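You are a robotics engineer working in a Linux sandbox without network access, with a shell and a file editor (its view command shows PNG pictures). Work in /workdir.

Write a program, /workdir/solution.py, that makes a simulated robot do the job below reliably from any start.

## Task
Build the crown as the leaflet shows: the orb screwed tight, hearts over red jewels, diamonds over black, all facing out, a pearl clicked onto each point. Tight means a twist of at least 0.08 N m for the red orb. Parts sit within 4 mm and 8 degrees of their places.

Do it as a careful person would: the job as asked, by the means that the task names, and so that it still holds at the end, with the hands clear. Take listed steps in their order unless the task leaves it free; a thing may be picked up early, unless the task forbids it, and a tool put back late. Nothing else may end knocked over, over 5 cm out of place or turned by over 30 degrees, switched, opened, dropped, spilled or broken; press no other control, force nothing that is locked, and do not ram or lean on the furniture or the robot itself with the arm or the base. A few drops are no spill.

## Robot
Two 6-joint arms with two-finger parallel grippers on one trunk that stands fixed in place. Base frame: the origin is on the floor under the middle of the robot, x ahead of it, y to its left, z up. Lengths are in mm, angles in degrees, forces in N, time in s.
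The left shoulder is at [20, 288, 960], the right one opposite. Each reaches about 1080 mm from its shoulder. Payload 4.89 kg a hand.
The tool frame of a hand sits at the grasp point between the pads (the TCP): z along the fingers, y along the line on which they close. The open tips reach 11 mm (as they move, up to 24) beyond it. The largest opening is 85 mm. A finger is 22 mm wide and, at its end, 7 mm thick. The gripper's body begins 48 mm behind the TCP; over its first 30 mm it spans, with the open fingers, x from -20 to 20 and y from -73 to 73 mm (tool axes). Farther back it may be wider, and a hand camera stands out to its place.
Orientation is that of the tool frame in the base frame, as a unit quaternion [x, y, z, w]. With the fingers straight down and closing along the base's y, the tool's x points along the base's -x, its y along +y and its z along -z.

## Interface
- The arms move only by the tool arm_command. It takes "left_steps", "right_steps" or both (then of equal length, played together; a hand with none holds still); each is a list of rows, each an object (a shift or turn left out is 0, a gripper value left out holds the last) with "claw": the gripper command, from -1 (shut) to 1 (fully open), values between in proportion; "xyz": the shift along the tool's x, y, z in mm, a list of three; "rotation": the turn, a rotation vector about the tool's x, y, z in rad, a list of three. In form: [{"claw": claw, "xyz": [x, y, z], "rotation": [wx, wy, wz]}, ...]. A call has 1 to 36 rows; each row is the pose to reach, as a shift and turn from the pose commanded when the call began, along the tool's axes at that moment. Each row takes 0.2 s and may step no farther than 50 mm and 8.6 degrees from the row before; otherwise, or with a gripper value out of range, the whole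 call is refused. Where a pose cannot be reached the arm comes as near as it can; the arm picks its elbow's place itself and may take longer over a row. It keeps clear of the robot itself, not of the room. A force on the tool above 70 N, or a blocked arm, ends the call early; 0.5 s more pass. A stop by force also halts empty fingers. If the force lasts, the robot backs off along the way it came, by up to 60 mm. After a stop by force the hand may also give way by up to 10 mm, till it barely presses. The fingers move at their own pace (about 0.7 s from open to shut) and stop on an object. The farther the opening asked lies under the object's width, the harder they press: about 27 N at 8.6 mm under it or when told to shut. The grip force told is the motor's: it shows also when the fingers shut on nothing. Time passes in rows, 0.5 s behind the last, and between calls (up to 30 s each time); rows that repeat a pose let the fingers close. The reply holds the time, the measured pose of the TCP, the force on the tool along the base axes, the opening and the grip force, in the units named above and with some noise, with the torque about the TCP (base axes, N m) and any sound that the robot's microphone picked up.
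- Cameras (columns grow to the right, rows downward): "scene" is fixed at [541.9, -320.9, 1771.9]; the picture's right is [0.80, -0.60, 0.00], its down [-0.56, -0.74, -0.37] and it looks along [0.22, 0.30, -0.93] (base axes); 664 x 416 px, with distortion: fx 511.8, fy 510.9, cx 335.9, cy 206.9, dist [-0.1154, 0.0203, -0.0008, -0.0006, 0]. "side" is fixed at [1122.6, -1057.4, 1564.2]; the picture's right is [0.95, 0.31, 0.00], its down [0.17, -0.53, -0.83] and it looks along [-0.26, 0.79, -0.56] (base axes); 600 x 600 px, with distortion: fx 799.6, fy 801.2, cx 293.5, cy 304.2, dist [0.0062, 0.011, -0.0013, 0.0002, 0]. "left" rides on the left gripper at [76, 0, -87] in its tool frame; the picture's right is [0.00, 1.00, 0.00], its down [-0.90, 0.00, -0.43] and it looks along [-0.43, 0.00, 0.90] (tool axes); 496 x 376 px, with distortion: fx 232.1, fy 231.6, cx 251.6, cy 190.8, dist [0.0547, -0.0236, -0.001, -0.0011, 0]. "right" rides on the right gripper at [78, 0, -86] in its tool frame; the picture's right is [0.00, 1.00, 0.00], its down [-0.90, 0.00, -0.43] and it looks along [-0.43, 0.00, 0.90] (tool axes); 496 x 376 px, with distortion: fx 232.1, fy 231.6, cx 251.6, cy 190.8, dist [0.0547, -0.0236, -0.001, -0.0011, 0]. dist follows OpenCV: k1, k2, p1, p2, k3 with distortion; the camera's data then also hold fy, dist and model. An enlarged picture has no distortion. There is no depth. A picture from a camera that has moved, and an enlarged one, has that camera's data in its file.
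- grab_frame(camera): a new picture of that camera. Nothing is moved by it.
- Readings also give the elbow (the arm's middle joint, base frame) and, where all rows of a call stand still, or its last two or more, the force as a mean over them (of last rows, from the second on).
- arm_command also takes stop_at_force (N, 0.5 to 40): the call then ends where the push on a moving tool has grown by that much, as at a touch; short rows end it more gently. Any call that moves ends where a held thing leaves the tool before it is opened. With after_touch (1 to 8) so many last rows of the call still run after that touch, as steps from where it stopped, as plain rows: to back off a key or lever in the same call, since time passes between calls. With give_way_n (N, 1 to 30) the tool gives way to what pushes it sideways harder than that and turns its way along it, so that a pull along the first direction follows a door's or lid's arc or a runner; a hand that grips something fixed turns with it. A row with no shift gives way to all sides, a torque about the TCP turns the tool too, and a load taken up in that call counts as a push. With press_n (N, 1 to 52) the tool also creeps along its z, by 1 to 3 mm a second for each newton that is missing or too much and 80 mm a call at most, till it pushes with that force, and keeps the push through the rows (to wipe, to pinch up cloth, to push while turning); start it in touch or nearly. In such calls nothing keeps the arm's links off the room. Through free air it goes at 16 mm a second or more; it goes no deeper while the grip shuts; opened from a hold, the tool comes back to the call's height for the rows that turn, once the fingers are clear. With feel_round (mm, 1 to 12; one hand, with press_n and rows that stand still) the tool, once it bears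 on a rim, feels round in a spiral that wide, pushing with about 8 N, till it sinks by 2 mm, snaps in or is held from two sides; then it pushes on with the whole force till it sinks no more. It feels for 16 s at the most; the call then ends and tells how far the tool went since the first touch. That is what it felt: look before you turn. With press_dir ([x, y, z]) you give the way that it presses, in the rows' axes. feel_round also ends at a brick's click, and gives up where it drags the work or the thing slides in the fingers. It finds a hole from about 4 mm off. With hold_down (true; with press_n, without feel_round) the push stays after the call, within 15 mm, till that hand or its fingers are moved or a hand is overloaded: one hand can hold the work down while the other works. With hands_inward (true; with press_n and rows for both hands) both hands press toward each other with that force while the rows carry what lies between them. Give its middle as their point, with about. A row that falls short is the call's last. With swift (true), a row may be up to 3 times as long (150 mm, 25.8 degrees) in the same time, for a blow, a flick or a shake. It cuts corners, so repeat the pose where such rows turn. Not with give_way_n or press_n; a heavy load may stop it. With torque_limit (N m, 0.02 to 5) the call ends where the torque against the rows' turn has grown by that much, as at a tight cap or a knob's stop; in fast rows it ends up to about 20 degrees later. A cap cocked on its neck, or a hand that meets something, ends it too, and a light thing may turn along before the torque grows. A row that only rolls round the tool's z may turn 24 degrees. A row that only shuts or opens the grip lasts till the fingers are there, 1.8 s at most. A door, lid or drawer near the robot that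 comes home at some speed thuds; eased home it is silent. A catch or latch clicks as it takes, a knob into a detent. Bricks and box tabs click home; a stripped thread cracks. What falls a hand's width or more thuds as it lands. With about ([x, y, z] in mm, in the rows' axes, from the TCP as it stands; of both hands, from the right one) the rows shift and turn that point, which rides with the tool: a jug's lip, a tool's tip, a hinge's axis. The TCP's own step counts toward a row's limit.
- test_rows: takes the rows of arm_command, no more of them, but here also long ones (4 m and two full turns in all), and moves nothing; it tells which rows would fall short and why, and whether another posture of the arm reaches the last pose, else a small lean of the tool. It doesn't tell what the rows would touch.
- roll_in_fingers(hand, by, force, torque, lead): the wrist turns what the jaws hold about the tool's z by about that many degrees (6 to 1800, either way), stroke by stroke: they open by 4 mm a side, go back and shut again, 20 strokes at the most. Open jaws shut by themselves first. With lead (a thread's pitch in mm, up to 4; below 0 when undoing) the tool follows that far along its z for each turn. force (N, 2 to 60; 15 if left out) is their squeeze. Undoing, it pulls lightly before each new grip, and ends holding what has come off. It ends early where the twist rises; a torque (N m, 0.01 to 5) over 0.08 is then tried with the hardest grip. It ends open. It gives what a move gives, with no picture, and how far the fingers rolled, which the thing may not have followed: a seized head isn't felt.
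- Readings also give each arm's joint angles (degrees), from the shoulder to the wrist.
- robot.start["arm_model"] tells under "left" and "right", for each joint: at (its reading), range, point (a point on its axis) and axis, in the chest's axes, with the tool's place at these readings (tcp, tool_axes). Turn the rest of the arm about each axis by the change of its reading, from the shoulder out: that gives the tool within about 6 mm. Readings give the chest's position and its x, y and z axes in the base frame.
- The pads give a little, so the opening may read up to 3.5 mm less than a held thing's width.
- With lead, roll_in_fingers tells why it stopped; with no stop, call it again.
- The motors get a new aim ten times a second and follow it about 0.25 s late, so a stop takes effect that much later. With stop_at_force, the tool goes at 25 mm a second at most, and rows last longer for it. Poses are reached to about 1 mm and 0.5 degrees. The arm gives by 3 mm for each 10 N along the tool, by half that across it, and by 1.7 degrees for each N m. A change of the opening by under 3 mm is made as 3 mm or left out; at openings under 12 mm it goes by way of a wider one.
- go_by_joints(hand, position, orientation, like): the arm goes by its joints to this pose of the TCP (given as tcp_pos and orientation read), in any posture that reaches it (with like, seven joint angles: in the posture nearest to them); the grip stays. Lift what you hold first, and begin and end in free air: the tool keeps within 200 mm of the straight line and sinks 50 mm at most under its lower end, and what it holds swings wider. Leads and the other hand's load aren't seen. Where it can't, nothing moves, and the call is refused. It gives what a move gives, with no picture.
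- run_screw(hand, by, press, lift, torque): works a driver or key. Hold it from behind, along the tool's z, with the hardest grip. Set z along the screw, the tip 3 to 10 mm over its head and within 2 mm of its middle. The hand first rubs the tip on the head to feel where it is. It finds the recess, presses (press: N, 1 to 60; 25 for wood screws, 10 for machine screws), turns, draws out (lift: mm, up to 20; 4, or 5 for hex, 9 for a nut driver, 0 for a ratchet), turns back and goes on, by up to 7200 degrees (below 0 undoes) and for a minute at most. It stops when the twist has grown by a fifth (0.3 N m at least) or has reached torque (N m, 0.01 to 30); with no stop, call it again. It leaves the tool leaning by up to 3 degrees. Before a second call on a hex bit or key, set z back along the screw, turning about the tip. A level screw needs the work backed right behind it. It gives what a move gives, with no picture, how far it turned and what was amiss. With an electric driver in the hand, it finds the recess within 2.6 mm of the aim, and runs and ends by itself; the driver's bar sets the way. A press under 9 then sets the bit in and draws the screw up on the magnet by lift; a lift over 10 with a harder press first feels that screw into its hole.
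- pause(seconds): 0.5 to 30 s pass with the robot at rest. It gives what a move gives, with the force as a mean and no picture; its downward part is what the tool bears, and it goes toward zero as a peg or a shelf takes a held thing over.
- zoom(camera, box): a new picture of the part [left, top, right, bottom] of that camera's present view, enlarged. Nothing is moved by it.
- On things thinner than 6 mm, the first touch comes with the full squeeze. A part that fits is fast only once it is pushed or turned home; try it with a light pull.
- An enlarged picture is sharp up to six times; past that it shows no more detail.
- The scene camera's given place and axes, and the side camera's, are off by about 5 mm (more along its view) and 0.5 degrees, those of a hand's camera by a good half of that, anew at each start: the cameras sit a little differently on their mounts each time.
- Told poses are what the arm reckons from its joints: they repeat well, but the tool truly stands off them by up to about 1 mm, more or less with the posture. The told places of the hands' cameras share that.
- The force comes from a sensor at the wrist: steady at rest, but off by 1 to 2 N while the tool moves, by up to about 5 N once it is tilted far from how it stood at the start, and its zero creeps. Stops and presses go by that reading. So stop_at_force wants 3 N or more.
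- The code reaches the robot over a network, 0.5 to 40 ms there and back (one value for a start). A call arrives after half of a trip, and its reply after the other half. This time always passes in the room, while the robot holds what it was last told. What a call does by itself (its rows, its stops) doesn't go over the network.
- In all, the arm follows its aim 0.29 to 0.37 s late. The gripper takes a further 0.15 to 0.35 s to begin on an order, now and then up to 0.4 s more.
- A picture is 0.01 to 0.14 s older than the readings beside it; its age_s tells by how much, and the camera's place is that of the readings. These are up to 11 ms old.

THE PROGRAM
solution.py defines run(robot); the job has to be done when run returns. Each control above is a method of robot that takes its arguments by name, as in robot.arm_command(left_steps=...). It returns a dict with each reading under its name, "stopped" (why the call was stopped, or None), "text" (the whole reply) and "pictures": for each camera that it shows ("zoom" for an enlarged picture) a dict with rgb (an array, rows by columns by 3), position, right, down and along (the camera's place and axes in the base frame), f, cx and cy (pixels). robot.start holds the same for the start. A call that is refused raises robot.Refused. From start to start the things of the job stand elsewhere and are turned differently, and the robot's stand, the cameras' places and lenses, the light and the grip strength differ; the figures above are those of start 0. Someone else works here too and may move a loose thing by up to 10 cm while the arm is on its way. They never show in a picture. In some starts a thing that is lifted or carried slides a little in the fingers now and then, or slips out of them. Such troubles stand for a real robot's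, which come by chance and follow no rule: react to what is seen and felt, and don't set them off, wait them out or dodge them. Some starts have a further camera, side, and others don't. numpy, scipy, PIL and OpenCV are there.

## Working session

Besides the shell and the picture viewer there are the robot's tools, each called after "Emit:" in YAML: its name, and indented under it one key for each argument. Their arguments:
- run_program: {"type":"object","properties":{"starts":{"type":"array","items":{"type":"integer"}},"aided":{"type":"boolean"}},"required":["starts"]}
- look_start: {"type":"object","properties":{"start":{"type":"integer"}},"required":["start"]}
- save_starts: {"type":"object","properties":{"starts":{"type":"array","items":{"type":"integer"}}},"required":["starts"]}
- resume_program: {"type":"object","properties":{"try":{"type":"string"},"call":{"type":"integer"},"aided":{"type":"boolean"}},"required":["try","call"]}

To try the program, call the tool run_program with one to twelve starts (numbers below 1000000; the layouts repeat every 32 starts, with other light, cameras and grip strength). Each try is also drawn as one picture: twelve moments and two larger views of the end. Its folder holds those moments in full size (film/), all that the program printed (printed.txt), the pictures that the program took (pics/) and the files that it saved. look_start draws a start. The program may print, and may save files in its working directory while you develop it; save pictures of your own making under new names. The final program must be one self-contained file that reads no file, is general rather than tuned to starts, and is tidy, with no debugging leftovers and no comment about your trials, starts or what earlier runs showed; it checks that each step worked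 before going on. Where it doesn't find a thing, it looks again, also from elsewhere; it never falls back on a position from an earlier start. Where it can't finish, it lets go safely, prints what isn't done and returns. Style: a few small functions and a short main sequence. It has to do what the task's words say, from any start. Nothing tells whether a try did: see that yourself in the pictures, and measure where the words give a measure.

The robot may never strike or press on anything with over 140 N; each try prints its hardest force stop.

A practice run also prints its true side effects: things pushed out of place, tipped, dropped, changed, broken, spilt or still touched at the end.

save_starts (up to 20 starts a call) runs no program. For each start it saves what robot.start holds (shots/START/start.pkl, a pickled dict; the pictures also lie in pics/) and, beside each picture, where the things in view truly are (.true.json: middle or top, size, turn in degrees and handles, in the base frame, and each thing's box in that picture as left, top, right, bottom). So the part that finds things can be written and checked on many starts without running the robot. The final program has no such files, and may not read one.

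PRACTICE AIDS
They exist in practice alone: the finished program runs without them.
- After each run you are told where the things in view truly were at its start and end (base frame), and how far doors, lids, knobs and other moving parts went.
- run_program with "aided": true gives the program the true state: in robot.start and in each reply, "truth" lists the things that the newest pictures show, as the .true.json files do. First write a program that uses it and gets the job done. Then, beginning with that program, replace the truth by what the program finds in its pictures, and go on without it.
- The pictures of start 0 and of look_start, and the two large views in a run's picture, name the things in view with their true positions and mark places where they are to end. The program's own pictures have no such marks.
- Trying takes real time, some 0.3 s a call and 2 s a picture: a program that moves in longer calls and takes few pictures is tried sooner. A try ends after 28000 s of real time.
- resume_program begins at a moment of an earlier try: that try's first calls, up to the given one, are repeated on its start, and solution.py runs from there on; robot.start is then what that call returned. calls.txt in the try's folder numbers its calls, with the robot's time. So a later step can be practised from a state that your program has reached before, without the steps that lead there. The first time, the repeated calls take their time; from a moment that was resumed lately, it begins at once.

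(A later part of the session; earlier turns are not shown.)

```bash
cd /workdir; cat src/d_sight.py src/e_hand.py
```

```text
# ---------------------------------------------------------------- pictures

# For each material the bounds of green / red, of blue / green and of the brightness.
MATERIALS = {
    "cloth": ((1.08, 9), (0.45, 1.0), (15, 300)),
    "gold": ((0.3, 9), (0, 0.38), (15, 300)),
    "wood": ((0.45, 0.85), (0, 0.7), (25, 300)),
    "red": ((0, 0.45), (0.45, 9), (25, 300)),
    "white": ((0.78, 1.1), (0.68, 1.2), (75, 300)),
    "black": ((0.75, 9), (0.6, 9), (0, 45)),
    "pad": ((0.78, 1.1), (0.68, 1.2), (45, 300)),
}


def likeness(rgb, material):
    """How much these colours are those of the material, from 0 to 1."""
    red, green, blue = np.moveaxis(rgb + 4, -1, 0)
    result = 1.0
    for value, (low, high), soft in zip((green / red, blue / green, rgb.max(-1)), MATERIALS[material], (0.1, 0.14, 20)):
        result = result * np.clip(np.minimum(value - low if low else soft, high - value) / soft + 0.5, 0, 1)
    return result


class Picture:
    def __init__(self, data):
        self.rgb = cv2.GaussianBlur(data["rgb"].astype(np.float32), (0, 0), 0.6)
        self.view = shift(*data["position"])
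        self.view[:3, :3] = np.transpose([data["right"], data["down"], data["along"]])
        self.focal, self.middle = np.array([data["f"], data.get("fy", data["f"])]), np.array([data["cx"], data["cy"]])
        self.distortion = data.get("dist", np.zeros(5))

    def project(self, points):
        seen = (points - place(self.view)) @ self.view[:3, :3]
        flat = np.clip(seen[..., :2] / np.maximum(seen[..., 2:], 1), -1.3, 1.3)
        square = (flat ** 2).sum(-1, keepdims=True)
        k1, k2, p1, p2, _ = self.distortion
        bent = flat * (1 + k1 * square + k2 * square ** 2 + 2 * flat @ [[p2], [p1]]) + square * [p2, p1]
        return bent * self.focal + self.middle

    def sample(self, pixels):
        """The colours at a table of pixel places; black outside the picture."""
        return cv2.remap(self.rgb, pixels.astype(np.float32), None, cv2.INTER_LINEAR)

    def shows(self, points, material):
        """For each of a table of points, how much it looks like the material."""
        return likeness(self.sample(self.project(np.array(points, ndmin=3))), material)


class Map:
    """A picture redrawn as a map of the level at some height over the table."""

    def __init__(self, picture, height, middle=(770, 0), extent=(500, 750), step=2.0):
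        xs, ys = [np.arange(m - e, m + e, step) for m, e in zip(middle, extent)]
        self.points = np.stack(np.meshgrid(xs, ys, [TABLE + height], indexing="ij"), -1)[:, :, 0]
        self.rgb, self.step = picture.sample(picture.project(self.points)), step

    def mask(self, material):
        return likeness(self.rgb, material).astype(np.float32)

    def mean(self, material, zone, size, angle=0):
        """For each place, the material's share of the zone(x, y) laid there at this angle."""
        span = np.arange(-(size // self.step), size // self.step + 1) * self.step
        grid = carry(yaw(-angle), box(span, span, [0])).reshape(len(span), len(span), 3)
        kernel = zone(grid[..., 0], grid[..., 1]).astype(np.float32)
        return cv2.filter2D(self.mask(material), -1, kernel / kernel.sum(), borderType=cv2.BORDER_CONSTANT)

    def ring(self, material, inner, outer):
        return self.mean(material, lambda x, y: (inner <= np.hypot(x, y)) & (np.hypot(x, y) <= outer), outer)

    def peaks(self, score, least, spacing):
        """The cells of the highest scores, best first."""
        score, found = score.copy(), []
        while score.max() > least:
            found.append(np.unravel_index(score.argmax(), score.shape))
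            score[norm(self.points - self.points[found[-1]], axis=-1) < spacing] = 0
        return found


def outline(picture, pose, pieces):
    """Points round the pieces' joint outline: their places on the thing, outward directions and piece numbers."""
    hulls, samples = [], []
    for number, piece in enumerate(pieces):
        pixels = picture.project(carry(pose, piece))
        ring = cv2.convexHull(pixels.astype(np.float32), returnPoints=False)[:, 0]
        sides = pixels[np.roll(ring, -1)] - pixels[ring]
        lengths = norm(sides, axis=1)
        outward = sides[:, ::-1] * [1, -1] / np.maximum(lengths, 1e-9)[:, None]
        hulls.append((outward, (pixels[ring] * outward).sum(1)))
        along = np.interp(np.arange(1, lengths.sum(), 3), np.r_[0, lengths.cumsum()], np.arange(len(ring) + 1))
        side, part = along.astype(int), along[:, None] % 1
        points = piece[ring[side]] * (1 - part) + piece[np.roll(ring, -1)[side]] * part
        samples.append(np.c_[points, outward[side], np.full(len(side), number)])
    samples = np.vstack(samples)
    beyond = picture.project(carry(pose, samples[:, :3])) + samples[:, 3:5]
    keep = ((beyond > 5) & (beyond < np.array(picture.rgb.shape[1::-1]) - 5)).all(1)
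    for outward, offsets in hulls:
        keep &= (beyond @ outward.T - offsets).max(1) > 0
    return samples[keep, :3], samples[keep, 3:5], samples[keep, 5].astype(int)


OFFSETS = np.arange(-45, 45.1, 0.5)


def edges_across(picture, pixels, outward, materials):
    """For each outline point and each of OFFSETS: how well an edge there suits the material's border."""
    strips = picture.sample(pixels[:, None] + OFFSETS[:, None] * outward[:, None])
    change = norm(gaussian_filter1d(strips, 2, axis=1, order=1), axis=-1)
    body = np.zeros_like(change)
    for material in set(materials):
        rows = materials == material
        body[rows] = likeness(strips[rows], material) * strips[rows].max(-1)
    inner, outer = np.roll(body, 5, axis=1), np.roll(body, -5, axis=1)
    suits = np.clip(2 * (inner - outer) / (inner + outer + 20), 0, 1)
    peak = (change >= np.roll(change, 1, axis=1)) & (change > np.roll(change, -1, axis=1))
    return peak * change ** 2 / (change ** 2 + 4) * (0.1 + 0.9 * suits)


def settle(picture, model, moved, step):
    """Draws the outline of the model at the pose moved(step) onto the edges near it."""
    pieces, materials = zip(*model)
    for blurs in ((14, 10, 7, 5), (5, 3.5, 2.5, 1.8), (1.8, 1.4, 1.1, 1.0)):
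        points, outward, numbers = outline(picture, moved(step), pieces)
        if len(points) < 20:
            return 0.0, step
        pixels = picture.project(carry(moved(step), points))
        slopes = np.array([((picture.project(carry(moved(step + nudge), points)) - pixels) * outward).sum(1)
                           for nudge in 0.01 * np.eye(6)]).T / 0.01
        edges, change = edges_across(picture, pixels, outward, np.array(materials)[numbers]), np.zeros(6)
        for blur in np.repeat(blurs, 5):
            pull = edges * np.exp(-0.5 * ((OFFSETS - (slopes @ change)[:, None]) / blur) ** 2)
            weight = 0.3 / blur ** 2 / (pull.sum(1) + 0.3)
            change = np.linalg.solve((slopes.T * (weight * pull.sum(1))) @ slopes + np.eye(6),
                                     slopes.T @ (weight * (pull @ OFFSETS)) - step)
        step = step + change
    return pull.max(1).mean(), step


def fit(picture, pose, model, spread, pivot=(0, 0, 0), tries=8):
    """The pose near the given one that best lays the model's outline on edges, and the share that lies on them.

    spread tells how unsure the given pose is: along its axes, and about them through the pivot.
    """
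    def moved(step):
        return pose @ shift(*(pivot + step[:3] * spread[:3])) @ spin(step[3:] * spread[3:]) @ inv(shift(*pivot))

    starts = np.r_[np.zeros((1, 6)), np.random.default_rng(0).normal(size=(tries - 1, 6))]
    share, step = max((settle(picture, model, moved, start) for start in starts),
                      key=lambda result: result[0] - 0.002 * result[1] @ result[1])
    return moved(step), share


# ---------------------------------------------------------------- a hand

class Hand:
    def __init__(self, robot, name):
        self.robot, self.name, self.side = robot, name, 1 if name == "left" else -1
        self.read(robot.start)
        self.aim, self.held = self.pose, None
        self.lens = Picture(robot.start["pictures"][name])
        self.mount = inv(self.pose) @ self.lens.view

    def read(self, reply):
        self.pose = shift(*reply[self.name + "_tcp_pos"])
        self.pose[:3, :3] = Rotation.from_quat(reply[self.name + "_orientation"]).as_matrix()
        self.width, self.report = reply[self.name + "_width"], reply["text"]
        self.force, self.torque = np.array(reply[self.name + "_force"]), np.array(reply[self.name + "_wrist_torque"])

    def rides_on(self, other):
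        return self is other

    def follow(self, poses, opening=None, **limits):
        """Runs through the poses; tells whether one of the limits ended the run."""
        claw = {} if opening is None else {"claw": opening / 42.5 - 1}
        for first in range(0, len(poses), 21):
            steps = [inv(self.aim) @ pose for pose in poses[first:first + 21]]
            rows = [{"xyz": place(s).tolist(), "rotation": np.radians(rotvec(s)).tolist(), **claw} for s in steps]
            reply = self.robot.arm_command(**{self.name + "_steps": rows}, **limits)
            self.read(reply)
            if reply["stopped"] or "out of reach" in reply["text"]:
                self.aim = self.pose
                if limits and reply["stopped"]:
                    return True
                raise Trouble(f"the {self.name} hand was stopped: {reply['stopped'] or 'out of reach'}")
            self.aim = poses[first + len(steps) - 1]
        return False

    def move(self, goal, step=30.0, **limits):
        return self.follow(between(self.side, self.aim, goal, step) + [goal], **limits)

    def grip(self, opening):
        self.follow([self.aim], opening)

    def gap(self, pose, opening, obstacles):
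        """How near the hand at this pose, with what it holds, comes to the obstacles (a tree of points)."""
        gap = clearance(self.side, pose, opening, obstacles.data)
        if self.held:
            gap = min(gap, obstacles.query(carry(pose @ self.held.local, CLOUDS[self.held.kind][::5]))[0].min())
        return gap

    def travel(self, goal, cloud, opening=None):
        """Goes to the goal by the lowest way that is well clear of the cloud."""
        obstacles, width = cKDTree(cloud), max(self.width, opening or 0)
        ends = [(end, min(self.gap(end, width, obstacles), 25)) for end in (self.aim, goal)]
        for lift in range(0, 301, 30):
            corners = [self.aim] + [raised(end, np.clip(PARK_HEIGHT - end[2, 3], 0, lift)) for end, _ in ends] + [goal]
            way = [within_reach(self.side, pose) for a, b in zip(corners, corners[1:]) for pose in between(self.side, a, b)]
            if all(self.gap(pose, width, obstacles)
                   > min(22, *[gap - 3 + 0.15 * norm(place(pose) - place(end)) for end, gap in ends]) for pose in way):
                self.follow(way + way[-1:], opening)
                self.aim = self.pose
                return
        raise Trouble(f"there is no free way for the {self.name} hand")

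    def park(self, cloud):
        home = shift(380, 500 * self.side, PARK_HEIGHT) @ pointing(0, 0)
        if norm(place(home) - place(self.pose)) > 5:
            self.travel(home, cloud)

    def look(self, points, margin):
        """An enlarged picture of these points and of some mm round them."""
        self.lens.view = self.pose @ self.mount
        pixels = self.lens.project(np.vstack([np.add(points, corner) for corner in margin * np.r_[np.eye(3), -np.eye(3)]]))
        size = self.lens.rgb.shape[1::-1]
        low, high = np.clip(pixels.min(0), 0, size), np.clip(pixels.max(0), 0, size)
        if (high - low).min() < 10:
            raise Trouble(f"the {self.name} camera is looking elsewhere")
        reply = self.robot.zoom(camera=self.name, box=np.r_[low, high].round().astype(int).tolist())
        picture = Picture(reply["pictures"]["zoom"])
        picture.view = self.lens.view
        return picture

    def calibrate(self):
        """Finds how the camera really sits, from where it sees the open fingers."""
        picture = self.look(carry(self.pose, np.vstack([piece for piece, _ in MODELS["pads"]])), 8)
        seen, share = fit(picture, self.pose, MODELS["pads"], (3, 3, 3, 0.3, 0.3, 0.3), tries=20)
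        if share > 0.3:
            self.mount = inv(seen) @ picture.view
```

```bash
cd /workdir; cat src/f_find.py src/g_bench.py
```

```text
# ---------------------------------------------------------------- finding things

def spot_things(picture):
    """The band, the blocks and the loose balls, roughly, from a picture of the table."""
    def off_block(x, y):
        return np.maximum(abs(x) - 105, abs(y) - 36)

    things, level = [], Map(picture, RIM)
    for cell in level.peaks(level.ring("red", 16, 50) * level.ring("gold", 72, 90), 0.05, 2000):
        things.append(Thing("band", shift(*level.points[cell][:2], TABLE)))
    for kind, material, height, shine in (("orb", "red", RADIUS["orb"], 0), ("pearl", "white", FOOT["pearl"], 1.6)):
        level, size = Map(picture, height), RADIUS[kind]
        score = level.ring(material, 0, 0.7 * size) - 2 * level.ring(material, size + 4, size + 9)
        score *= level.ring("cloth", size + 3, size + 10)
        score *= cv2.GaussianBlur(level.rgb[..., 2], (0, 0), 1.5) > shine * cv2.GaussianBlur(level.rgb[..., 2], (0, 0), 7)
        things += [Thing(kind, shift(*level.points[cell])) for cell in level.peaks(score, 0.35, 2 * size)]
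    level, angles = Map(picture, 10, step=3.0), range(0, 180, 4)
    scores = np.array([level.mean("wood", lambda x, y: off_block(x, y) < 0, 130, angle)
                       * level.mean("cloth", lambda x, y: abs(off_block(x, y) - 8) < 6, 130, angle) for angle in angles])
    for cell in level.peaks(scores.max(0), 0.58, 90)[:2]:
        things.append(Thing("block", shift(*level.points[cell][:2], TABLE) @ yaw(angles[scores.argmax(0)[cell]])))
    return things


def spot_clutter(picture, things):
    """A cloud over whatever else stands on the table, and the places where the cloth lies open."""
    level = Map(picture, 0, step=4.0)
    cloth = cv2.morphologyEx((level.mask("cloth") > 0.3).astype(np.uint8), cv2.MORPH_OPEN, np.ones((3, 3)))
    table = cv2.fillConvexPoly(np.zeros_like(cloth), cv2.convexHull(cv2.findNonZero(cloth)), 1)
    known = np.zeros(picture.rgb.shape[:2], np.uint8)
    for thing in things:
        hull = cv2.convexHull(picture.project(thing.cloud()).round().astype(np.int32))
        cv2.polylines(cv2.fillConvexPoly(known, hull, 1), [hull], True, 1, 10)
    known = cv2.remap(known, picture.project(level.points).astype(np.float32), None, cv2.INTER_NEAREST)
    other = cv2.morphologyEx((1 - cloth) * (1 - known), cv2.MORPH_OPEN, np.ones((3, 3)))
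    heights = np.minimum(25 + 2 * level.step * cv2.distanceTransform(other, cv2.DIST_L2, 3), 265)
    inside = (other * cv2.erode(table, np.ones((5, 5))))[::2, ::2] > 0
    room = level.step * cv2.distanceTransform(cloth, cv2.DIST_L2, 3)
    return (level.points + heights[..., None] * [0, 0, 1])[::2, ::2][inside], level.points[::5, ::5][room[::5, ::5] > 50]


def settle_on(picture, thing, spread, least, pivot=(0, 0, 0), tries=8):
    """Corrects the thing's pose from the picture, or raises Trouble if it is not there."""
    pose, share = fit(picture, thing.pose, MODELS[thing.kind], spread, pivot, tries)
    if share < least:
        thing.seen = False
        raise Trouble(f"the {thing.kind} is not where it was expected")
    thing.pose = pose


def find_band(hand, band, spread):
    picture = hand.look(carry(band.pose, lathe((88, RIM), (88, 25))), 5 + 2 * spread)
    level = shift(*place(band.pose)[:2], TABLE) @ yaw(azimuth(band.pose[:3, 0]))
    band.pose = level
    settle_on(picture, band, (spread, spread, 1.5, 0.2, 0.2, 0.5), 0.15, (0, 0, RIM), tries=2 + spread)
    frame = np.vstack([box([72.5], np.linspace(-10, 10, 5), [RIM]), box([75, 78, 81], [-10.7, 10.7], [RIM])])
    turns = np.arange(-30, 30)
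    points = np.array([np.vstack([carry(band.pose @ yaw(turn + a), frame) for a in range(0, 360, 60)]) for turn in turns])
    bright = (picture.shows(points, "gold") * picture.sample(picture.project(points)).max(-1)).mean(1)
    band.pose = band.pose @ yaw(turns[bright.argmax()])
    settle_on(picture, band, (1, 1, 1.5, 0.2, 0.2, 1.5), 0.2, (0, 0, RIM), tries=2)
    return picture


def read_jewels(picture, band):
    """Turns the band's frame so that its x points at a red jewel."""
    votes = 0
    for index in range(6):
        jewel = slot_pose(band.pose, index) @ shift(12, 0, -14)
        sight = carry(inv(jewel), place(picture.view))
        if sight[0] > 0.15 * norm(sight):
            votes += (-1) ** index * (2 * picture.shows(carry(jewel, box([0], [-2, 0, 2], [-2, 0, 2])), "red").mean() - 1)
    if abs(votes) < 0.4:
        raise Trouble("the jewels cannot be told apart")
    band.pose = band.pose @ yaw(0 if votes > 0 else 60)


def read_block(picture, block):
    """The points that stand in the block, told by their emblems or, from behind, by their heights."""
    points = []
    for x in (-BLOCK_PITCH, 0, BLOCK_PITCH):
        seat = block.pose @ shift(x, 0, BLOCK_SEAT)
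        seat = seat @ yaw(0 if carry(inv(seat), place(picture.view))[0] > 0 else 180)
        emblem = carry(seat, box([3], [-3, 0, 3], [12, 15, 18]))
        if picture.shows(carry(seat, box([2], [-24, -20, 20, 24], [3, 6])), "gold").mean() < 0.5:
            continue
        if picture.shows(emblem, "gold").mean() < 0.5:
            points.append(Thing("heart" if picture.shows(emblem, "red").mean() > 0.5 else "diamond", seat, block))
        else:
            kind = max(HEIGHT, key=lambda k: fit(picture, seat, MODELS[k], (1, 1, 1, 1, 1, 1), tries=1)[1])
            points.append(Thing(kind, seat @ yaw(180), block))
    return points


def find_ball(hand, ball):
    """Corrects the pose of a loose ball, which may stand on its foot or lie on its side."""
    kind, picture = ball.kind, hand.look(place(ball.pose), 42)
    size, material = RADIUS[kind], MODELS[kind][0][1]
    level = Map(picture, place(ball.pose)[2] - TABLE, place(ball.pose)[:2], (45, 45), 1.0)
    for cell in level.peaks(level.ring(material, 0, size) - level.ring(material, size + 3, size + 8), 0.4, 200):
        ball.pose = shift(*level.points[cell])
    middle = place(fit(picture, shift(*place(ball.pose)), MODELS[kind][:1], (3, 3, 4, 1, 1, 1), tries=3)[0])
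    sight = (middle - place(picture.view)) / norm(middle - place(picture.view))

    def gold_on_foot(attitude):
        foot = carry(attitude, lathe(*[(0.75 * FOOT_RADIUS[kind], -z * FOOT[kind]) for z in (0.7, 0.8, 0.9)]))
        foot = foot[norm(np.cross(foot, sight), axis=1) > size + 0.5]
        return (picture.shows(middle + foot, "gold") - 0.5).sum() if len(foot) else 0

    attitude = max([np.eye(4)] + [yaw(a) @ pitch(LYING[kind]) for a in range(0, 360, 10)], key=gold_on_foot)
    upright = lean(attitude) < 1
    ball.pose = shift(*(middle + sight * (TABLE + (FOOT[kind] if upright else size) - middle[2]) / sight[2])) @ attitude
    settle_on(picture, ball, (2, 2, 1, 0.1, 0.1, 0.1) if upright else (1, 2, 2, 8, 1, 0.1), 0.3, tries=3)


def find_point(hand, point):
    """Corrects the pose of a point that stands in a block or in the band."""
    picture = hand.look(carry(point.pose, np.vstack(SHAPES[point.kind])), 10)
    settle_on(picture, point, (2, 2, 1, 1.5, 1.5, 2), 0.25)


def find_pin(hand, point):
    top = (0, 0, HEIGHT[point.kind] - PIN)
    settle_on(hand.look(carry(point.pose, top), 20), point, (1.5, 1.5, 0.7, 1, 1, 1.5), 0.2, top)


def find_held(hand):
    """Corrects the pose of what the hand holds, which may have slid in the fingers."""
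    thing = hand.held
    picture = hand.look(carry(thing.pose, np.vstack(SHAPES[thing.kind])), 8)
    if thing.kind in HEIGHT:
        settle_on(picture, thing, (0.7, 3, 3, 5, 0.7, 0.7), 0.25, (0, 0, 25), tries=12)
    else:
        settle_on(picture, thing, (2, 2, 2, 6, 6, 0.1), 0.25)


class Bench:
    """The two hands, and what is known of the things on the table."""

    def __init__(self, robot):
        self.robot, self.hands = robot, [Hand(robot, "left"), Hand(robot, "right")]
        self.things, self.band, self.tight = [], None, False
        self.clutter, self.open_places, self.scene_error = np.zeros((1, 3)), np.zeros((0, 3)), np.zeros(3)

    def mounted(self, *kinds):
        return [thing for thing in self.things if thing.kind in kinds and thing.rides_on(self.band)]

    def spare(self, *kinds):
        return [thing for thing in self.things if thing.kind in kinds and not thing.rides_on(self.band)]

    def obstacles(self, without=None):
        return np.vstack([self.clutter] + [thing.cloud() for thing in self.things
                                           if thing is not without and thing.parent not in self.hands])

    def go(self, hand, goal, opening=None):
        """Sends one hand to the goal, with the other out of its way."""
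        self.hands[self.hands[0] is hand].park(self.obstacles())
        hand.travel(goal, self.obstacles(), opening)

    def park(self):
        for hand in self.hands:
            hand.park(self.obstacles())

    def note(self, picture):
        """Takes in the things that a picture of the table shows; returns them."""
        found = []
        for thing in spot_things(picture):
            if thing.kind in RADIUS and any(norm(np.subtract(*picture.project(np.array([place(thing.pose), place(other.pose)])))) < 8
                                            for other in self.things if other.kind == thing.kind and other.parent):
                continue
            gaps = {other: norm(place(other.pose) - place(thing.pose))
                    for other in self.things if other.kind == thing.kind and not other.parent and other not in found}
            known = min(gaps, key=gaps.get, default=None)
            if known is None or gaps[known] > (12 if thing.kind in RADIUS else 150):
                self.things.append(thing)
                known = thing
            elif gaps[known] > 10:
                turn = wrap(azimuth(thing.pose[:3, 0]) - azimuth(known.pose[:3, 0]), 180) * (thing.kind == "block")
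                known.pose, known.seen = shift(*(place(thing.pose) - place(known.pose))) @ known.pose @ yaw(turn), False
            found.append(known)
        return found

    def survey(self):
        """Looks over the table with the arms out of the way, then closely at a band or block that is new or has moved."""
        self.park()
        picture = Picture(self.robot.grab_frame(camera="scene")["pictures"]["scene"])
        picture.view = shift(*self.scene_error) @ picture.view
        found = self.note(picture)
        self.things = [thing for thing in self.things if thing in found or thing.parent or thing.kind not in RADIUS]
        self.clutter, self.open_places = spot_clutter(picture, self.things)
        if self.band is None:
            self.meet_band()
        if not self.band.seen:
            self.inspect_band()
        for block in self.spare("block"):
            if not block.seen:
                self.inspect_block(block)

    def meet_band(self):
        """The first close look at the band also shows by how much the scene camera is off."""
        if not self.spare("band"):
            self.search("band")
        band = self.spare("band")[0]
        rough = place(band.pose)
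        self.inspect_band(band)
        self.band, self.scene_error = band, (place(band.pose) - rough) * [1, 1, 0]
        self.clutter, self.open_places = self.clutter + self.scene_error, self.open_places + self.scene_error
        for thing in self.spare("block", "orb", "pearl"):
            thing.pose = shift(*self.scene_error) @ thing.pose

    def search(self, kind):
        """Looks for a thing that the scene camera does not show, with the hands' cameras."""
        for hand, y, tilt in itertools.product(self.hands, (50, 380), (0, -25)):
            self.go(hand, within_reach(hand.side, shift(700, y * hand.side, 1060) @ pointing(0, tilt)), None if hand.held else 85)
            self.note(Picture(self.robot.grab_frame(camera=hand.name)["pictures"][hand.name]))
            if self.spare(kind):
                return
        raise Trouble(f"no {kind} is to be seen")

    def view(self, target, headings, slant):
        """Brings an empty hand's camera to look at the target, at some slant from the vertical."""
        cloud, options = self.obstacles(), []
        for hand, heading, extra in itertools.product(self.hands, headings, (0, 10)):
            tool = pointing(heading, slant + extra - 20)
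            eye = target - 250 * pointing(heading, slant + extra)[:3, 2]
            tool = shift(*(eye - place(tool @ hand.mount))) @ tool
            if not hand.held and clearance(hand.side, tool, 85, cloud) > 20:
                options.append((min(ease(hand.side, tool), 100) - extra - 0.02 * norm(target - shoulder(hand.side)), hand, tool))
        if not options:
            raise Trouble("there is no room to look from")
        _, hand, tool = max(options, key=lambda option: option[0])
        self.go(hand, within_reach(hand.side, tool), 85)
        return hand

    def inspect_band(self, band=None):
        band = band or self.band
        hand = self.view(carry(band.pose, [0, 0, RIM]), range(-45, 46, 15), 48)
        read_jewels(find_band(hand, band, 10), band)
        band.seen = True

    def inspect_block(self, block):
        heading = wrap(azimuth(block.pose[:3, 0]), 180)
        hand = self.view(carry(block.pose, [0, 0, 30]), (heading, heading + 180), 28)
        picture = hand.look(carry(block.pose, box([-105, 105], [-36, 36], [0, 70])), 12)
        settle_on(picture, block, (5, 5, 1, 0.2, 0.2, 3), 0.2)
        self.things = [thing for thing in self.things if thing.parent is not block] + read_block(picture, block)
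        block.seen = True
```

```bash
cd /workdir; cat src/h_plan.py src/i_steps.py
```

```text
# ---------------------------------------------------------------- choosing grips

OPENING = {"heart": 18.0, "diamond": 18.0, "orb": 46.0, "pearl": 32.0}
ENTRY = {"heart": TAB, "diamond": TAB, "orb": STUD - WASHER, "pearl": PIN}  # how deep a part goes into or onto its seat
BACK = shift(z=-40)

Move = collections.namedtuple("Move", "value hand thing grip seat")


def point_grips(point):
    """The plate is pinched from aslant, beside the collar, with the camera above looking down along it."""
    for face, tilt in itertools.product((90, -90), (30, 40, 50) if point.kind == "heart" else (20, 25, 15)):
        sin, cos = np.sin(np.radians(tilt)), np.cos(np.radians(tilt))
        height = 29 if point.kind == "heart" else 8 + 11 * sin
        aside = max(0, (21 - (HEIGHT[point.kind] - 9 - height) * sin) / cos)
        tool = yaw(face) @ shift(aside, 0, height) @ pointing(0, -tilt) @ shift(z=-fingertip(4))
        yield abs(tilt - (30 if point.kind == "heart" else 20)) / 100, point.pose @ tool


def ball_grips(ball):
    """A ball is pinched square to its axis, best with the camera on the side of its foot."""
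    size = RADIUS[ball.kind]
    for heading, tilt in itertools.product(range(0, 360, 15), (15, 30, 40, 0, -15, -30, -45, -55)):
        tool = shift(*place(ball.pose)) @ pointing(heading, tilt) @ shift(z=3 + size / 3 - fingertip(2 * size))
        x, y, z = ball.pose[:3, 2] @ tool[:3, :3]
        lift, hold = max(0, 1.5 - headroom(tool, 2 * size)), np.degrees(np.arctan2(-x, -z))
        if abs(y) < 0.3 and lift < 4:
            yield abs(hold - 15) / 150 + 0.3 * (hold < -1) + abs(y), raised(tool, lift)


def rating(hand, tool, opening, cloud):
    """How much room the hand has to come to this pose and to leave it: 1 is plenty, below 0 too little."""
    room = min((ease(hand.side, tool, tool @ BACK, raised(tool, 35)) - 1) / 12, (lean(tool) - 123) / 2, 1)
    for pose in (tool, tool @ BACK):
        if room > 0:
            room = min(room, (clearance(hand.side, pose, opening, cloud) - 2) / 8)
    return room


def free_seats(bench, kind):
    """The places on the crown that still want a part of this kind; a ball may sit there at any turn."""
    band = bench.band
    if kind in HEIGHT:
        seats = [Thing(kind, slot_pose(band.pose, index), band) for index in range(kind == "diamond", 6, 2)]
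    elif kind == "orb":
        seats = [Thing(kind, band.pose @ shift(z=WASHER + FOOT[kind]), band)]
    else:
        seats = [Thing(kind, point.pose @ shift(z=HEIGHT[point.kind] - PIN + FOOT[kind]), point)
                 for point in bench.mounted("diamond") + bench.mounted("heart")]
    seats = [seat for seat in seats if all(norm(place(seat.pose) - place(part.pose)) > 20 for part in bench.mounted(kind))]
    return [Thing(kind, seat.pose @ yaw(turn), seat.parent) for seat in seats
            for turn in (range(0, 360, 20) if kind in RADIUS else [0])]


def best_seat(hand, grip, seats, cloud):
    """The seat that leaves a hand with this grip most room, and its rating."""
    best = (0, None)
    for seat in sorted(seats, key=lambda seat: -ease(hand.side, seat.pose @ grip)):
        if best[0] < 1:
            best = max(best, (rating(hand, seat.pose @ grip, OPENING[seat.kind], cloud), seat), key=lambda pair: pair[0])
    return best


def best_move(bench, things, seats):
    """The best way to take one of the things to one of the seats, or None."""
    picks, best = [], None
    for thing in things:
        cloud = bench.obstacles(thing)
        if thing.parent in bench.hands:
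            picks.append((1, 0, thing.parent, thing, inv(thing.local), cloud))
            continue
        for hand, (cost, tool) in itertools.product(bench.hands, (point_grips if thing.kind in HEIGHT else ball_grips)(thing)):
            cost += 0.001 * norm(place(tool) - shoulder(hand.side)) + 0.001 * abs(posture(hand.side, tool)[1])
            picks.append((rating(hand, tool, OPENING[thing.kind], cloud), cost, hand, thing, inv(thing.pose) @ tool, cloud))
    for room, cost, hand, thing, grip, cloud in sorted(picks, key=lambda pick: pick[1] - pick[0]):
        if room > 0 and (best is None or room - cost > best.value + 0.1):
            seat_room, seat = best_seat(hand, grip, seats, cloud)
            if seat and (best is None or min(room, seat_room) - cost > best.value):
                best = Move(min(room, seat_room) - cost, hand, thing, grip, seat)
    return best


def arc(tool, middle, turn):
    """Rows that take the tool clockwise round the vertical through the middle."""
    return [shift(*middle) @ yaw(-angle) @ inv(shift(*middle)) @ tool for angle in np.linspace(0, turn, int(turn / 8) + 2)]


def orb_grip(bench, turn):
    """An empty hand and its grip, in the orb's frame, from which it can turn the mounted orb that far; or None."""
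    orb, options = bench.mounted("orb")[0], []
    middle, cloud = place(orb.pose), bench.obstacles(orb)
    for hand, tilt, heading in itertools.product(bench.hands, (0, 12, 24, 36), range(0, 360, 10)):
        tool = shift(*middle) @ pointing(heading, tilt) @ shift(z=-15)
        way = arc(tool, middle, turn)[::3] + arc(tool, middle, turn)[-1:]
        room = 0 if hand.held else min(ease(hand.side, *way) / 12, 1)
        if room > 0 and posture(hand.side, tool)[1] - turn > -ROLL_LIMIT:
            room = min(room, rating(hand, tool, 42, cloud), rating(hand, way[-1], 42, bench.clutter))
            if room > 0:
                options.append((room - tilt / 100, hand, inv(shift(*middle)) @ tool))
    return max(options, key=lambda option: option[0])[1:] if options else None


# ---------------------------------------------------------------- the steps

def check_hold(bench, hand):
    thing = hand.held
    if hand.width < 2:
        hand.held = None
        bench.things.remove(thing)
        raise Trouble(f"the {thing.kind} is not in the fingers")


def take(bench, move):
    """Picks the thing up, unless a close look shows it standing otherwise than the move supposed."""
    hand, thing, expected = move.hand, move.thing, move.thing.pose
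    bench.go(hand, thing.pose @ move.grip @ BACK, OPENING[thing.kind])
    (find_point if thing.kind in HEIGHT else find_ball)(hand, thing)
    if norm(place(thing.pose) - place(expected)) > 8 or lean(inv(expected) @ thing.pose) > 10:
        return False
    tool = thing.pose @ move.grip if thing.kind in HEIGHT else shift(*(place(thing.pose) - place(expected))) @ expected @ move.grip
    hand.move(tool @ shift(z=-28))
    hand.move(tool, step=10)
    hand.grip(0)
    hand.held = thing
    thing.attach(hand)
    check_hold(bench, hand)
    hand.move(raised(tool, 35), step=12)
    check_hold(bench, hand)
    return True


def release(hand, parent):
    thing, hand.held = hand.held, None
    thing.attach(parent)
    hand.grip(OPENING[thing.kind])
    hand.move(hand.aim @ BACK, step=15)


def lay_down(bench, hand, seat):
    bench.go(hand, raised(seat.pose @ inv(hand.held.local), 30))
    hand.move(seat.pose @ inv(hand.held.local), step=6, stop_at_force=5)
    release(hand, None)


def rearrange(bench, ball, seats):
    """Moves a ball that cannot go onto the crown from where it lies to a place from which it can."""
    near = sorted(bench.open_places, key=lambda spot: norm(spot[:2] - place(ball.pose)[:2]) + 2 * spot[0])
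    resting = shift(z=RADIUS[ball.kind]) @ pitch(LYING[ball.kind]) if lean(ball.pose) > 45 else shift(z=FOOT[ball.kind])
    for spot in near[:40:4]:
        ghosts = [Thing(ball.kind, shift(*spot) @ yaw(turn) @ resting) for turn in range(0, 360, 45)]
        moves = [move for move in (best_move(bench, [ghost], seats) for ghost in ghosts) if move]
        for onward in sorted(moves, key=lambda move: -move.value):
            move = best_move(bench, [ball], [Thing(ball.kind, onward.thing.pose @ yaw(a)) for a in range(0, 360, 15)])
            if move:
                if move.hand.held or take(bench, move):
                    lay_down(bench, move.hand, move.seat)
                return True
    return False


def grip_orb(bench, hand, grip):
    """Puts the open fingers round the mounted orb; returns the tool's pose and the orb's middle."""
    orb = bench.mounted("orb")[0]
    bench.go(hand, shift(*place(orb.pose)) @ grip @ BACK, 42)
    find_band(hand, bench.band, 3)
    hand.move(shift(*place(orb.pose)) @ grip, step=12)
    return hand.aim, place(orb.pose)


def turn_crown(bench, parts):
    """Turns the crown by its orb, the way that tightens it, till one of the parts can be put on."""
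    band, start, options = bench.band, bench.band.pose, []
    for turn in range(15, 120, 15):
        band.pose = start @ yaw(-turn)
        move = best_move(bench, parts, free_seats(bench, parts[0].kind))
        band.pose = start
        if move and (hold := orb_grip(bench, turn)):
            options.append((move.value - turn / 500, turn, hold))
    if not options:
        return False
    _, turn, (hand, grip) = max(options, key=lambda option: option[0])
    tool, middle = grip_orb(bench, hand, grip)
    hand.grip(0)
    band.seen = False
    hand.follow(arc(tool, middle, turn))
    band.pose = band.pose @ yaw(-turn)
    hand.grip(42)
    hand.move(hand.aim @ BACK)
    bench.inspect_band()
    return True


def screw_orb(bench):
    """Turns the orb down, pressing the band onto the table meanwhile, till it resists well over 0.08 N m."""
    holds = ((turn, orb_grip(bench, turn)) for turn in (300, 240, 180, 130, 90, 60))
    turn, (hand, grip) = next(((turn, hold) for turn, hold in holds if hold), (0, (None, None)))
    if hand is None:
        raise Trouble("the orb cannot be reached for turning")
    tool, middle = grip_orb(bench, hand, grip)
    bench.band.seen, stiff = False, False
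    for _ in range(2000 // turn):
        hand.grip(0)
        if abs(hand.width - 29) > 3:
            break
        if stiff:
            idle = hand.torque[2]
            for angle in range(4, 50, 4):
                hand.follow([raised(arc(tool, middle, angle)[-1], -5)] * 2)
                bench.tight = hand.torque[2] - idle > 0.2
                if bench.tight:
                    break
            stiff = False
        else:
            stiff = hand.follow([raised(pose, -3) for pose in arc(tool, middle, turn)], torque_limit=0.2)
        hand.grip(42)
        if bench.tight:
            break
        hand.move(tool)
    hand.move(raised(hand.aim, 5) @ BACK, step=15)
    if not bench.tight:
        raise Trouble("the orb does not get tight")


def line_up(bench, hand, seat):
    """Holds the part over its seat, by what the hand's camera shows of both; returns the tool's pose at the seat."""
    thing = hand.held
    aside = shift(25 if thing.kind in HEIGHT else 0)
    for _ in range(3):
        before = seat.pose @ inv(thing.local)
        bench.go(hand, within_reach(hand.side, raised(seat.pose @ aside @ inv(thing.local), ENTRY[thing.kind] + 14)))
        check_hold(bench, hand)
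        find_band(hand, bench.band, 2)
        if thing.kind == "pearl":
            find_pin(hand, seat.parent)
        find_held(hand)
        tool = seat.pose @ inv(thing.local)
        if norm(place(tool) - place(before)) < 6 and norm(rotvec(inv(before) @ tool)) < 6:
            break
    hand.move(raised(tool, ENTRY[thing.kind] + 4), step=20)
    return tool


def press_pearl(hand, tool):
    """Pushes the pearl down till it clicks."""
    idle = hand.force[2]
    for depth in range(4, 23, 3):
        hand.follow([raised(tool, -depth)] * 2)
        if "snap" in hand.report or hand.force[2] - idle > 30:
            break
    clicked = "snap" in hand.report
    hand.move(raised(tool, -1), step=6)
    return clicked


def put_on(bench, hand, seat):
    """Lowers the held part into or onto its seat, and lets go once it is home."""
    thing = hand.held
    for _ in range(4):
        tool = line_up(bench, hand, seat)
        hand.move(raised(tool, -1), step=3, stop_at_force=5)
        short = (place(hand.pose) - place(tool))[2]
        if short < ENTRY[thing.kind] - 4 and (thing.kind != "pearl" or press_pearl(hand, tool)) and short < 6:
            release(hand, seat.parent)
            thing.pose = seat.pose
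            if thing.kind in HEIGHT:
                find_point(hand, thing)
            return
        hand.move(raised(tool, ENTRY[thing.kind] + 8), step=8)
    raise Trouble(f"the {thing.kind} does not go home")


def add_part(bench, kind):
    """Fetches a part of this kind and puts it on the crown."""
    for _ in range(8):
        if not bench.spare(kind):
            bench.search(kind)
        parts = [hand.held for hand in bench.hands if hand.held] or bench.spare(kind)
        seats = free_seats(bench, kind)
        move = best_move(bench, parts, seats)
        if move and move.hand.held:
            return put_on(bench, move.hand, move.seat)
        if move:
            take(bench, move)
        elif not (bench.tight and turn_crown(bench, parts) or kind in RADIUS and rearrange(bench, parts[0], seats)):
            break
    raise Trouble(f"no {kind} can be brought to the crown")


def jobs_left(bench):
    """What remains to be done, in the leaflet's order."""
    def missing(kind, count):
        return [kind] * (count - len(bench.mounted(kind)))

    return (missing("orb", 1) + ["screw"] * (not bench.tight)
            + missing("heart", 3) + missing("diamond", 3) + missing("pearl", 6))


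def run(robot):
    bench, troubles = Bench(robot), 0
    bench.park()
    for hand in bench.hands:
        hand.calibrate()
    while jobs_left(bench) and troubles < 6:
        try:
            bench.survey()
            job = jobs_left(bench)[0]
            screw_orb(bench) if job == "screw" else add_part(bench, job)
        except Trouble as trouble:
            troubles += 1
            print("Trouble:", trouble)
    bench.park()
    print("Not done:", jobs_left(bench))
```

```bash
cd /workdir; cat build.py harness.py mock.py dev.py truth.py
```

```text
import sys,glob,base64
src=''.join(open(f).read() for f in sorted(glob.glob('/workdir/src/[a-z]_*.py')))
if sys.argv[1:2]!=['final']:
    res=None
    if len(sys.argv)>2: res=(int(sys.argv[2]),base64.b64encode(open(glob.glob('/workdir/runs/%s*/state%03d.bin'%(sys.argv[1],int(sys.argv[2])))[0],'rb').read()).decode())
    src+=open('/workdir/harness.py').read()+'RESUME = %r\n'%(res,)
open('/workdir/solution.py','w').write(src); compile(src,'s','exec'); print(len(src.split('\n')),'lines')


# ======== DEV HARNESS
import pickle, time, traceback, base64, zlib
np.set_printoptions(linewidth=220, suppress=True, precision=1)
DEV = dict(n=0, calls=0, t=0.0, truth=[], last={}, pic=None)
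NAMES = {'band': 'crown band', 'pearl': 'pearl', 'orb': 'red orb', 'block': 'slotted block', 'heart': 'tall heart point', 'diamond': 'short diamond point'}
MID = {'band': 36.5, 'block': 13.5, 'heart': 30.5, 'diamond': 19.5, 'orb': -4, 'pearl': -1}
def log(*a): print('[%d %.0f]' % (DEV['calls'], DEV['t']), *a, flush=True)
class Spy:
    def __init__(s, robot): s._r = robot; s.start = robot.start; s.Refused = robot.Refused
    def __getattr__(s, name):
        def call(**kw):
            r = getattr(s._r, name)(**kw); DEV['calls'] += 1; DEV['t'] = r.get('t', DEV['t'])
            if r.get('pictures'):
                DEV['truth'] = r.get('truth') or []; DEV['pic'] = list(r['pictures'].values())[0]
                if kw.get('camera') == 'scene':
                    pickle.dump((DEV['pic'], DEV['truth']), open('scene%03d.pkl' % DEV['calls'], 'wb'))
                    now = [t for t in DEV['truth']]
                    if DEV['last']:
                        log('  changed:', [(t['name'][-11:], [int(v) for v in t['centre']], int(t['yaw']), t['tilt']) for t in now if not any(o['name'] == t['name'] and norm(np.subtract(o['centre'], t['centre'])) < 4 and abs(wrap(o['yaw'] - t['yaw'])) < 8 for o in DEV['last'])])
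                    DEV['last'] = now
            extra = [l for l in r['text'].split('\n') if l.startswith(('heard', 'stopped')) or 'out of reach' in l]
            if extra: log('  !', [e[:130] for e in extra])
            return r
        return call
def versus(kind, pose):
    if kind not in NAMES: return ''
    c = carry(pose, [0, 0, MID[kind]]); T = [t for t in DEV['truth'] if t['name'] == NAMES[kind]]
    if not T: return 'no truth'
    t = min(T, key=lambda t: norm(t['centre'] - c)); a = azimuth(pose[:3, 0])
    dy = {'band': wrap(a - t['yaw'] - 30, 120), 'block': wrap(a - t['yaw'] + 90, 180), 'heart': wrap(a - t['yaw'] + 90), 'diamond': wrap(a - t['yaw'] + 90)}.get(kind, 0)
    return 'err %s dyaw %.1f lean %.1f/%d' % (c - t['centre'], dy, lean(pose), t['tilt'])
_fit = fit
def fit(picture, pose, model, spread, pivot=(0, 0, 0), tries=8):
    t0 = time.process_time(); out, share = _fit(picture, pose, model, spread, pivot, tries)
    kind = next((k for k, m in MODELS.items() if m is model), 'part'); DEV['n'] += 1
    stack = [f.name for f in traceback.extract_stack()[:-1] if f.name.startswith(('find_', 'inspect_', 'calib', 'read_'))]
    d = inv(pose @ shift(*pivot)) @ out @ shift(*pivot)
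    name = 'fit%03d_%s_%s' % (DEV['n'], stack[-1] if stack else '', kind)
    pickle.dump(dict(data=DEV['pic'], view=picture.view, pose=pose, out=out, kind=kind, spread=spread, pivot=pivot, tries=tries, truth=DEV['truth'], share=share), open(name + '.pkl', 'wb'))
    log('   ', name, 'q %.2f' % share, 'd', place(d), rotvec(d), versus(kind, out), '%.1fs' % (time.process_time() - t0))
    return out, share
def traced(name, show=lambda *a, **k: '', after=lambda r, *a, **k: None):
    f = globals()[name]
    def g(*a, **k):
        log(name, show(*a, **k)); t0 = time.process_time(); r = f(*a, **k); x = after(r, *a, **k)
        if x is not None: log('  ->', x, '%.1fs' % (time.process_time() - t0))
        return r
    globals()[name] = g
def tellmove(m):
    if not m: return 'none'
    P, Q = m.thing.pose @ m.grip, m.seat.pose @ m.grip
    return '%.2f %s %s at %s tilt %.0f roll %.0f -> %s tilt %.0f roll %.0f' % (m.value, m.hand.name, m.thing.kind, place(m.thing.pose), 180 - lean(P), posture(m.hand.side, P)[1], place(m.seat.pose), 180 - lean(Q), posture(m.hand.side, Q)[1])
traced('take', lambda b, m: tellmove(m), lambda r, b, m: (r, m.hand.width))
traced('put_on', lambda b, h, s: '%s %s' % (s.kind, place(s.pose)))
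for _n in ('turn_crown', 'screw_orb', 'rearrange', 'lay_down'): traced(_n)
traced('read_block', after=lambda r, *a: [(t.kind, round(azimuth(t.pose[:3, 0]))) for t in r])
_follow = Hand.follow
def follow(self, poses, opening=None, **limits):
    r = _follow(self, poses, opening, **limits)
    if limits or len(poses) == 2 and poses[0] is poses[1]:
        log('    touch' if limits else '    step', r, 'off', place(self.pose) - place(poses[-1]), 'F', self.force, 'Tz', self.torque[2], 'w', self.width)
    return r
Hand.follow = follow
_survey = Bench.survey
def snapshot(self):
    r = self.robot; self.robot = None
    for h in self.hands: h.robot = None; h.lens.rgb = np.zeros(h.lens.rgb.shape, np.uint8)
    state = dict(bench={k: v for k, v in vars(self).items() if k not in ('hands', 'things', 'band')}, band=self.things.index(self.band) if self.band else None,
                 hands=[{k: v for k, v in vars(h).items() if k not in ('held', 'lens')} for h in self.hands], lens=[vars(h.lens) for h in self.hands],
                 things=[{**vars(t), 'parent': None if t.parent is None else (self.things + self.hands).index(t.parent)} for t in self.things])
    self.robot = r
    for h in self.hands: h.robot = r
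    return zlib.compress(pickle.dumps(state))
def restore(robot, blob):
    s = pickle.loads(zlib.decompress(blob)); b = Bench.__new__(Bench); vars(b).update(s['bench']); b.robot = robot
    b.hands = [Hand.__new__(Hand) for _ in range(2)]; b.things = [Thing.__new__(Thing) for _ in s['things']]
    for h, v, l in zip(b.hands, s['hands'], s['lens']):
        vars(h).update(v); h.robot = robot; h.held = None; h.lens = Picture.__new__(Picture); vars(h.lens).update(l)
    for t, v in zip(b.things, s['things']):
        vars(t).update(v); t.parent = None if v['parent'] is None else (b.things + b.hands)[v['parent']]
        if t.parent in b.hands: t.parent.held = t
    b.band = None if s['band'] is None else b.things[s['band']]
    return b
def survey(self):
    open('state%03d.bin' % DEV['calls'], 'wb').write(snapshot(self))
    log('== survey; left:', ' '.join(j[0] for j in jobs_left(self)))
    _survey(self)
    log('  spare', [(t.kind[0], *place(t.pose)[:2].astype(int).tolist()) for t in self.spare('orb', 'pearl')], len(self.clutter))
Bench.survey = survey
_run = run
def run(robot):
    global Bench
    robot = Spy(robot)
    if RESUME:
        DEV['calls'] = RESUME[0]; b = restore(robot, base64.b64decode(RESUME[1])); Bench = lambda r: b
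        Hand.calibrate = lambda s: None
    _run(robot)
    robot.grab_frame(camera='scene')
from dev import *
import truth as T, builtins, dis, types
def undefined():
    def walk(c):
        for i in dis.get_instructions(c):
            if i.opname=='LOAD_GLOBAL' and i.argval not in globals() and not hasattr(builtins,i.argval): print('UNDEFINED',i.argval,c.co_name)
        for k in c.co_consts:
            if isinstance(k,types.CodeType): walk(k)
    walk(compile(''.join(open(f).read() for f in sorted(glob.glob('/workdir/src/[a-z]_*.py'))),'s','exec'))
import dev
def world(s,rng):
    W=[];pts=[]
    for t in T.things(s):
        c=np.array(t['centre']); n=t['name']
        if 'point' in n: pts.append(Thing('heart' if 'heart' in n else 'diamond',shift(c[0],c[1],769)@yaw(t['yaw']-90)))
        if 'crown' in n: W.append(Thing('band',shift(c[0],c[1],740)@yaw(t['yaw']+30)))
        if n=='pearl': W.append(Thing('pearl',shift(c[0],c[1],751)))
        if 'orb' in n: W.append(Thing('orb',shift(c[0],c[1],755)@yaw(t['yaw']+180)@shift(4)@pitch(82.5)))
    for p in pts:
        near=[q for q in pts if norm(place(q.pose)-place(p.pose))<80]
        if len(near)==3:
            b=Thing('block',raised(p.pose,-29)); W.append(b)
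            for q in near: q.attach(b)
    return W+pts
class Fake:
    Refused=Exception
    def __init__(s,n):
        s.start=T.start(n); s.rows=0; s.calls=0; s.pics=0; s.w={'left':85,'right':85}; s.P={}; s.snap=False; s.tz=0; s.turned=0
        for h in s.w:
            P=shift(*s.start[h+'_tcp_pos']); P[:3,:3]=Rotation.from_quat(s.start[h+'_orientation']).as_matrix(); s.P[h]=P
    def arm_command(s,**kw):
        h='left' if 'left_steps' in kw else 'right'; rows=kw[h+'_steps']; s.rows+=len(rows); s.calls+=1; P0=s.P[h]; sd=1 if h=='left' else -1; stopped=None
        for r in rows:
            P=P0@shift(*r['xyz'])@spin(np.degrees(r['rotation'])); d=inv(s.P[h])@P
            assert norm(place(d))<=50 and norm(rotvec(d))<=8.6,('step',place(d),norm(rotvec(d)))
            st,roll,_=posture(sd,P); assert st<813 and abs(roll)<174 and abs(roll-posture(sd,s.P[h])[1])<30,('reach',st,roll,place(P))
            s.P[h]=P
            if 'claw' in r:
                w=(r['claw']+1)*42.5; s.w[h]=w if w>0 else 29
            if 'torque_limit' in kw:
                s.turned+=norm(rotvec(d))
                if s.turned>1150: stopped='torque'; break
        s.tz=s.tz+.1 if len(rows)==2 else 0
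        return {h+'_tcp_pos':place(s.P[h]).copy(),h+'_orientation':Rotation.from_matrix(s.P[h][:3,:3]).as_quat(),h+'_width':s.w[h],h+'_force':[0,0,0],h+'_wrist_torque':[0,0,s.tz],'text':'heard: snap','stopped':stopped}
    def grab_frame(s,camera): s.pics+=1; return s.start
    def zoom(s,camera,box): s.pics+=1; return {'pictures':{'zoom':s.start['pictures']['left']}}
def trial(n,verbose=False):
    R=Fake(n); W=world(n,None); ev=[]; g=dev.__dict__
    pic=Picture(R.start['pictures']['scene']); F=spot_things(pic); cl,sp=spot_clutter(pic,F)
    c=[place(t.pose) for t in W if t.kind=='band'][0]; err=c-[place(t.pose) for t in F if t.kind=='band'][0]; cl=cl+err; sp=sp+err
    b=[t for t in W if t.kind=='block']; ax=b[0].pose[:3,0]+b[1].pose[:3,0]; ax/=norm(ax); lat=np.cross([0,0,1],-ax)
    cl=cl[((cl-c)@-ax>110)|((cl-c)@lat<-520)]
    def survey(self):
        self.park(); R.pics+=1
        if not self.things:
            self.things=W; self.band=[t for t in W if t.kind=='band'][0]; self.clutter=cl; self.open_places=sp
            for k in b: self.view(carry(k.pose,[0,0,30]),[wrap(azimuth(k.pose[:3,0]),180)],28)
        if not self.band.seen: self.inspect_band()
    Bench.survey=survey
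    g['fit']=lambda picture,pose,*a,**k:(pose,1); g['read_jewels']=lambda *a:None
    g['find_band']=lambda hand,band,s: hand.look(place(band.pose),90); g['find_ball']=lambda hand,b: hand.look(place(b.pose),40)
    for name in('turn_crown','rearrange','take'):
        def wrapf(f,name=name):
            def w(*a):
                if name!='take': ev.append(name[0].upper())
                else: m=a[1]; ev.append('%s%s%d'%(m.thing.kind[0],m.hand.name[0],180-lean(m.thing.pose@m.grip)))
                return f(*a)
            return w
        g[name]=wrapf(ORIG[name])
    t0=time.time(); dev.print=lambda *a: ev.append(' '.join(map(str,a)))
    run(R)
    print(n,' '.join(ev),'| sim %d pics %d cpu %d'%(R.rows*.2+R.calls*.6,R.pics,time.time()-t0),flush=True)
ORIG={k:globals()[k] for k in('turn_crown','rearrange','take')}
if __name__=='__main__':
    undefined()
    for n in sys.argv[1:]:
        try: trial(int(n))
        except AssertionError as e:
            import traceback; print(n,'ASSERT',e,[f.name for f in traceback.extract_tb(e.__traceback__)])
import sys,time,pickle,glob,os
exec(''.join(open(f).read() for f in sorted(glob.glob('/workdir/src/[a-z]_*.py'))))
from mont import mont
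np.set_printoptions(linewidth=200,suppress=True,precision=2)
def load(f): return pickle.load(open(f,'rb'))
def draw(pic,pose,model,scale=1,gain=1.4,col=(0,255,255),im=None):
    if im is None: im=cv2.resize(np.clip(pic.rgb*gain,0,255).astype(np.uint8),None,fx=scale,fy=scale,interpolation=cv2.INTER_CUBIC)
    pts,_,_=outline(pic,pose,[m[0] for m in model])
    for u,v in (pic.project(carry(pose,pts))+.5)*scale-.5:
        cv2.circle(im,(int(round(u)),int(round(v))),0,col,-1)
    return im
def scan(pic,pose,a,b,w=(0,0,0),n=600,least=.12):
    a,b,w=[np.array(v,float) for v in(a,b,w)]
    t=np.linspace(0,1,n); pts=a+t[None,:,None]*(b-a)+np.linspace(-1,1,9)[:,None,None]*w
    s=pic.sample(pic.project(carry(pose,pts))).mean(0); g=norm(gaussian_filter1d(s,3,axis=0,order=1),axis=1)
    k=np.argmax(abs(b-a))
    return [(round(float(pts[4,i,k]),2),round(float(g[i]/g.max()),1)) for i in range(1,n-1) if g[i]>g[i-1] and g[i]>=g[i+1] and g[i]>least*g.max()]
def flat(pic,pose,ax,ay,xr,yr,res=.1,gain=1.4,grid=5,off=(0,0,0)):
    xs=np.arange(*xr,res); ys=np.arange(yr[1],yr[0],-res)
    pts=np.array(off,float)+xs[None,:,None]*np.eye(3)[ax]+ys[:,None,None]*np.eye(3)[ay]
    im=np.clip(pic.sample(pic.project(carry(pose,pts)))*gain,0,255).astype(np.uint8); ov=im.copy()
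    for g in range(-200,200,grid):
        x=int(round((g-xr[0])/res)); y=int(round((yr[1]-g)/res))
        cv2.line(ov,(x,0),(x,9999),(0,255,255)); cv2.line(ov,(0,y),(9999,y),(0,255,255))
        cv2.putText(im,str(g),(x+2,11),0,.35,(255,255,255)); cv2.putText(im,str(g),(1,y-2),0,.35,(255,255,255))
    return cv2.addWeighted(im,.8,ov,.2,0)
import json,pickle,glob,numpy as np
def things(s):
    th={}
    for f in glob.glob(f'/workdir/shots/{s}/pics/*.true.json'):
        for t in json.load(open(f))['things']:
            th[(t['name'],tuple(t['centre']))]=t
    return list(th.values())
def start(s): return pickle.load(open(f'/workdir/shots/{s}/start.pkl','rb'))
```

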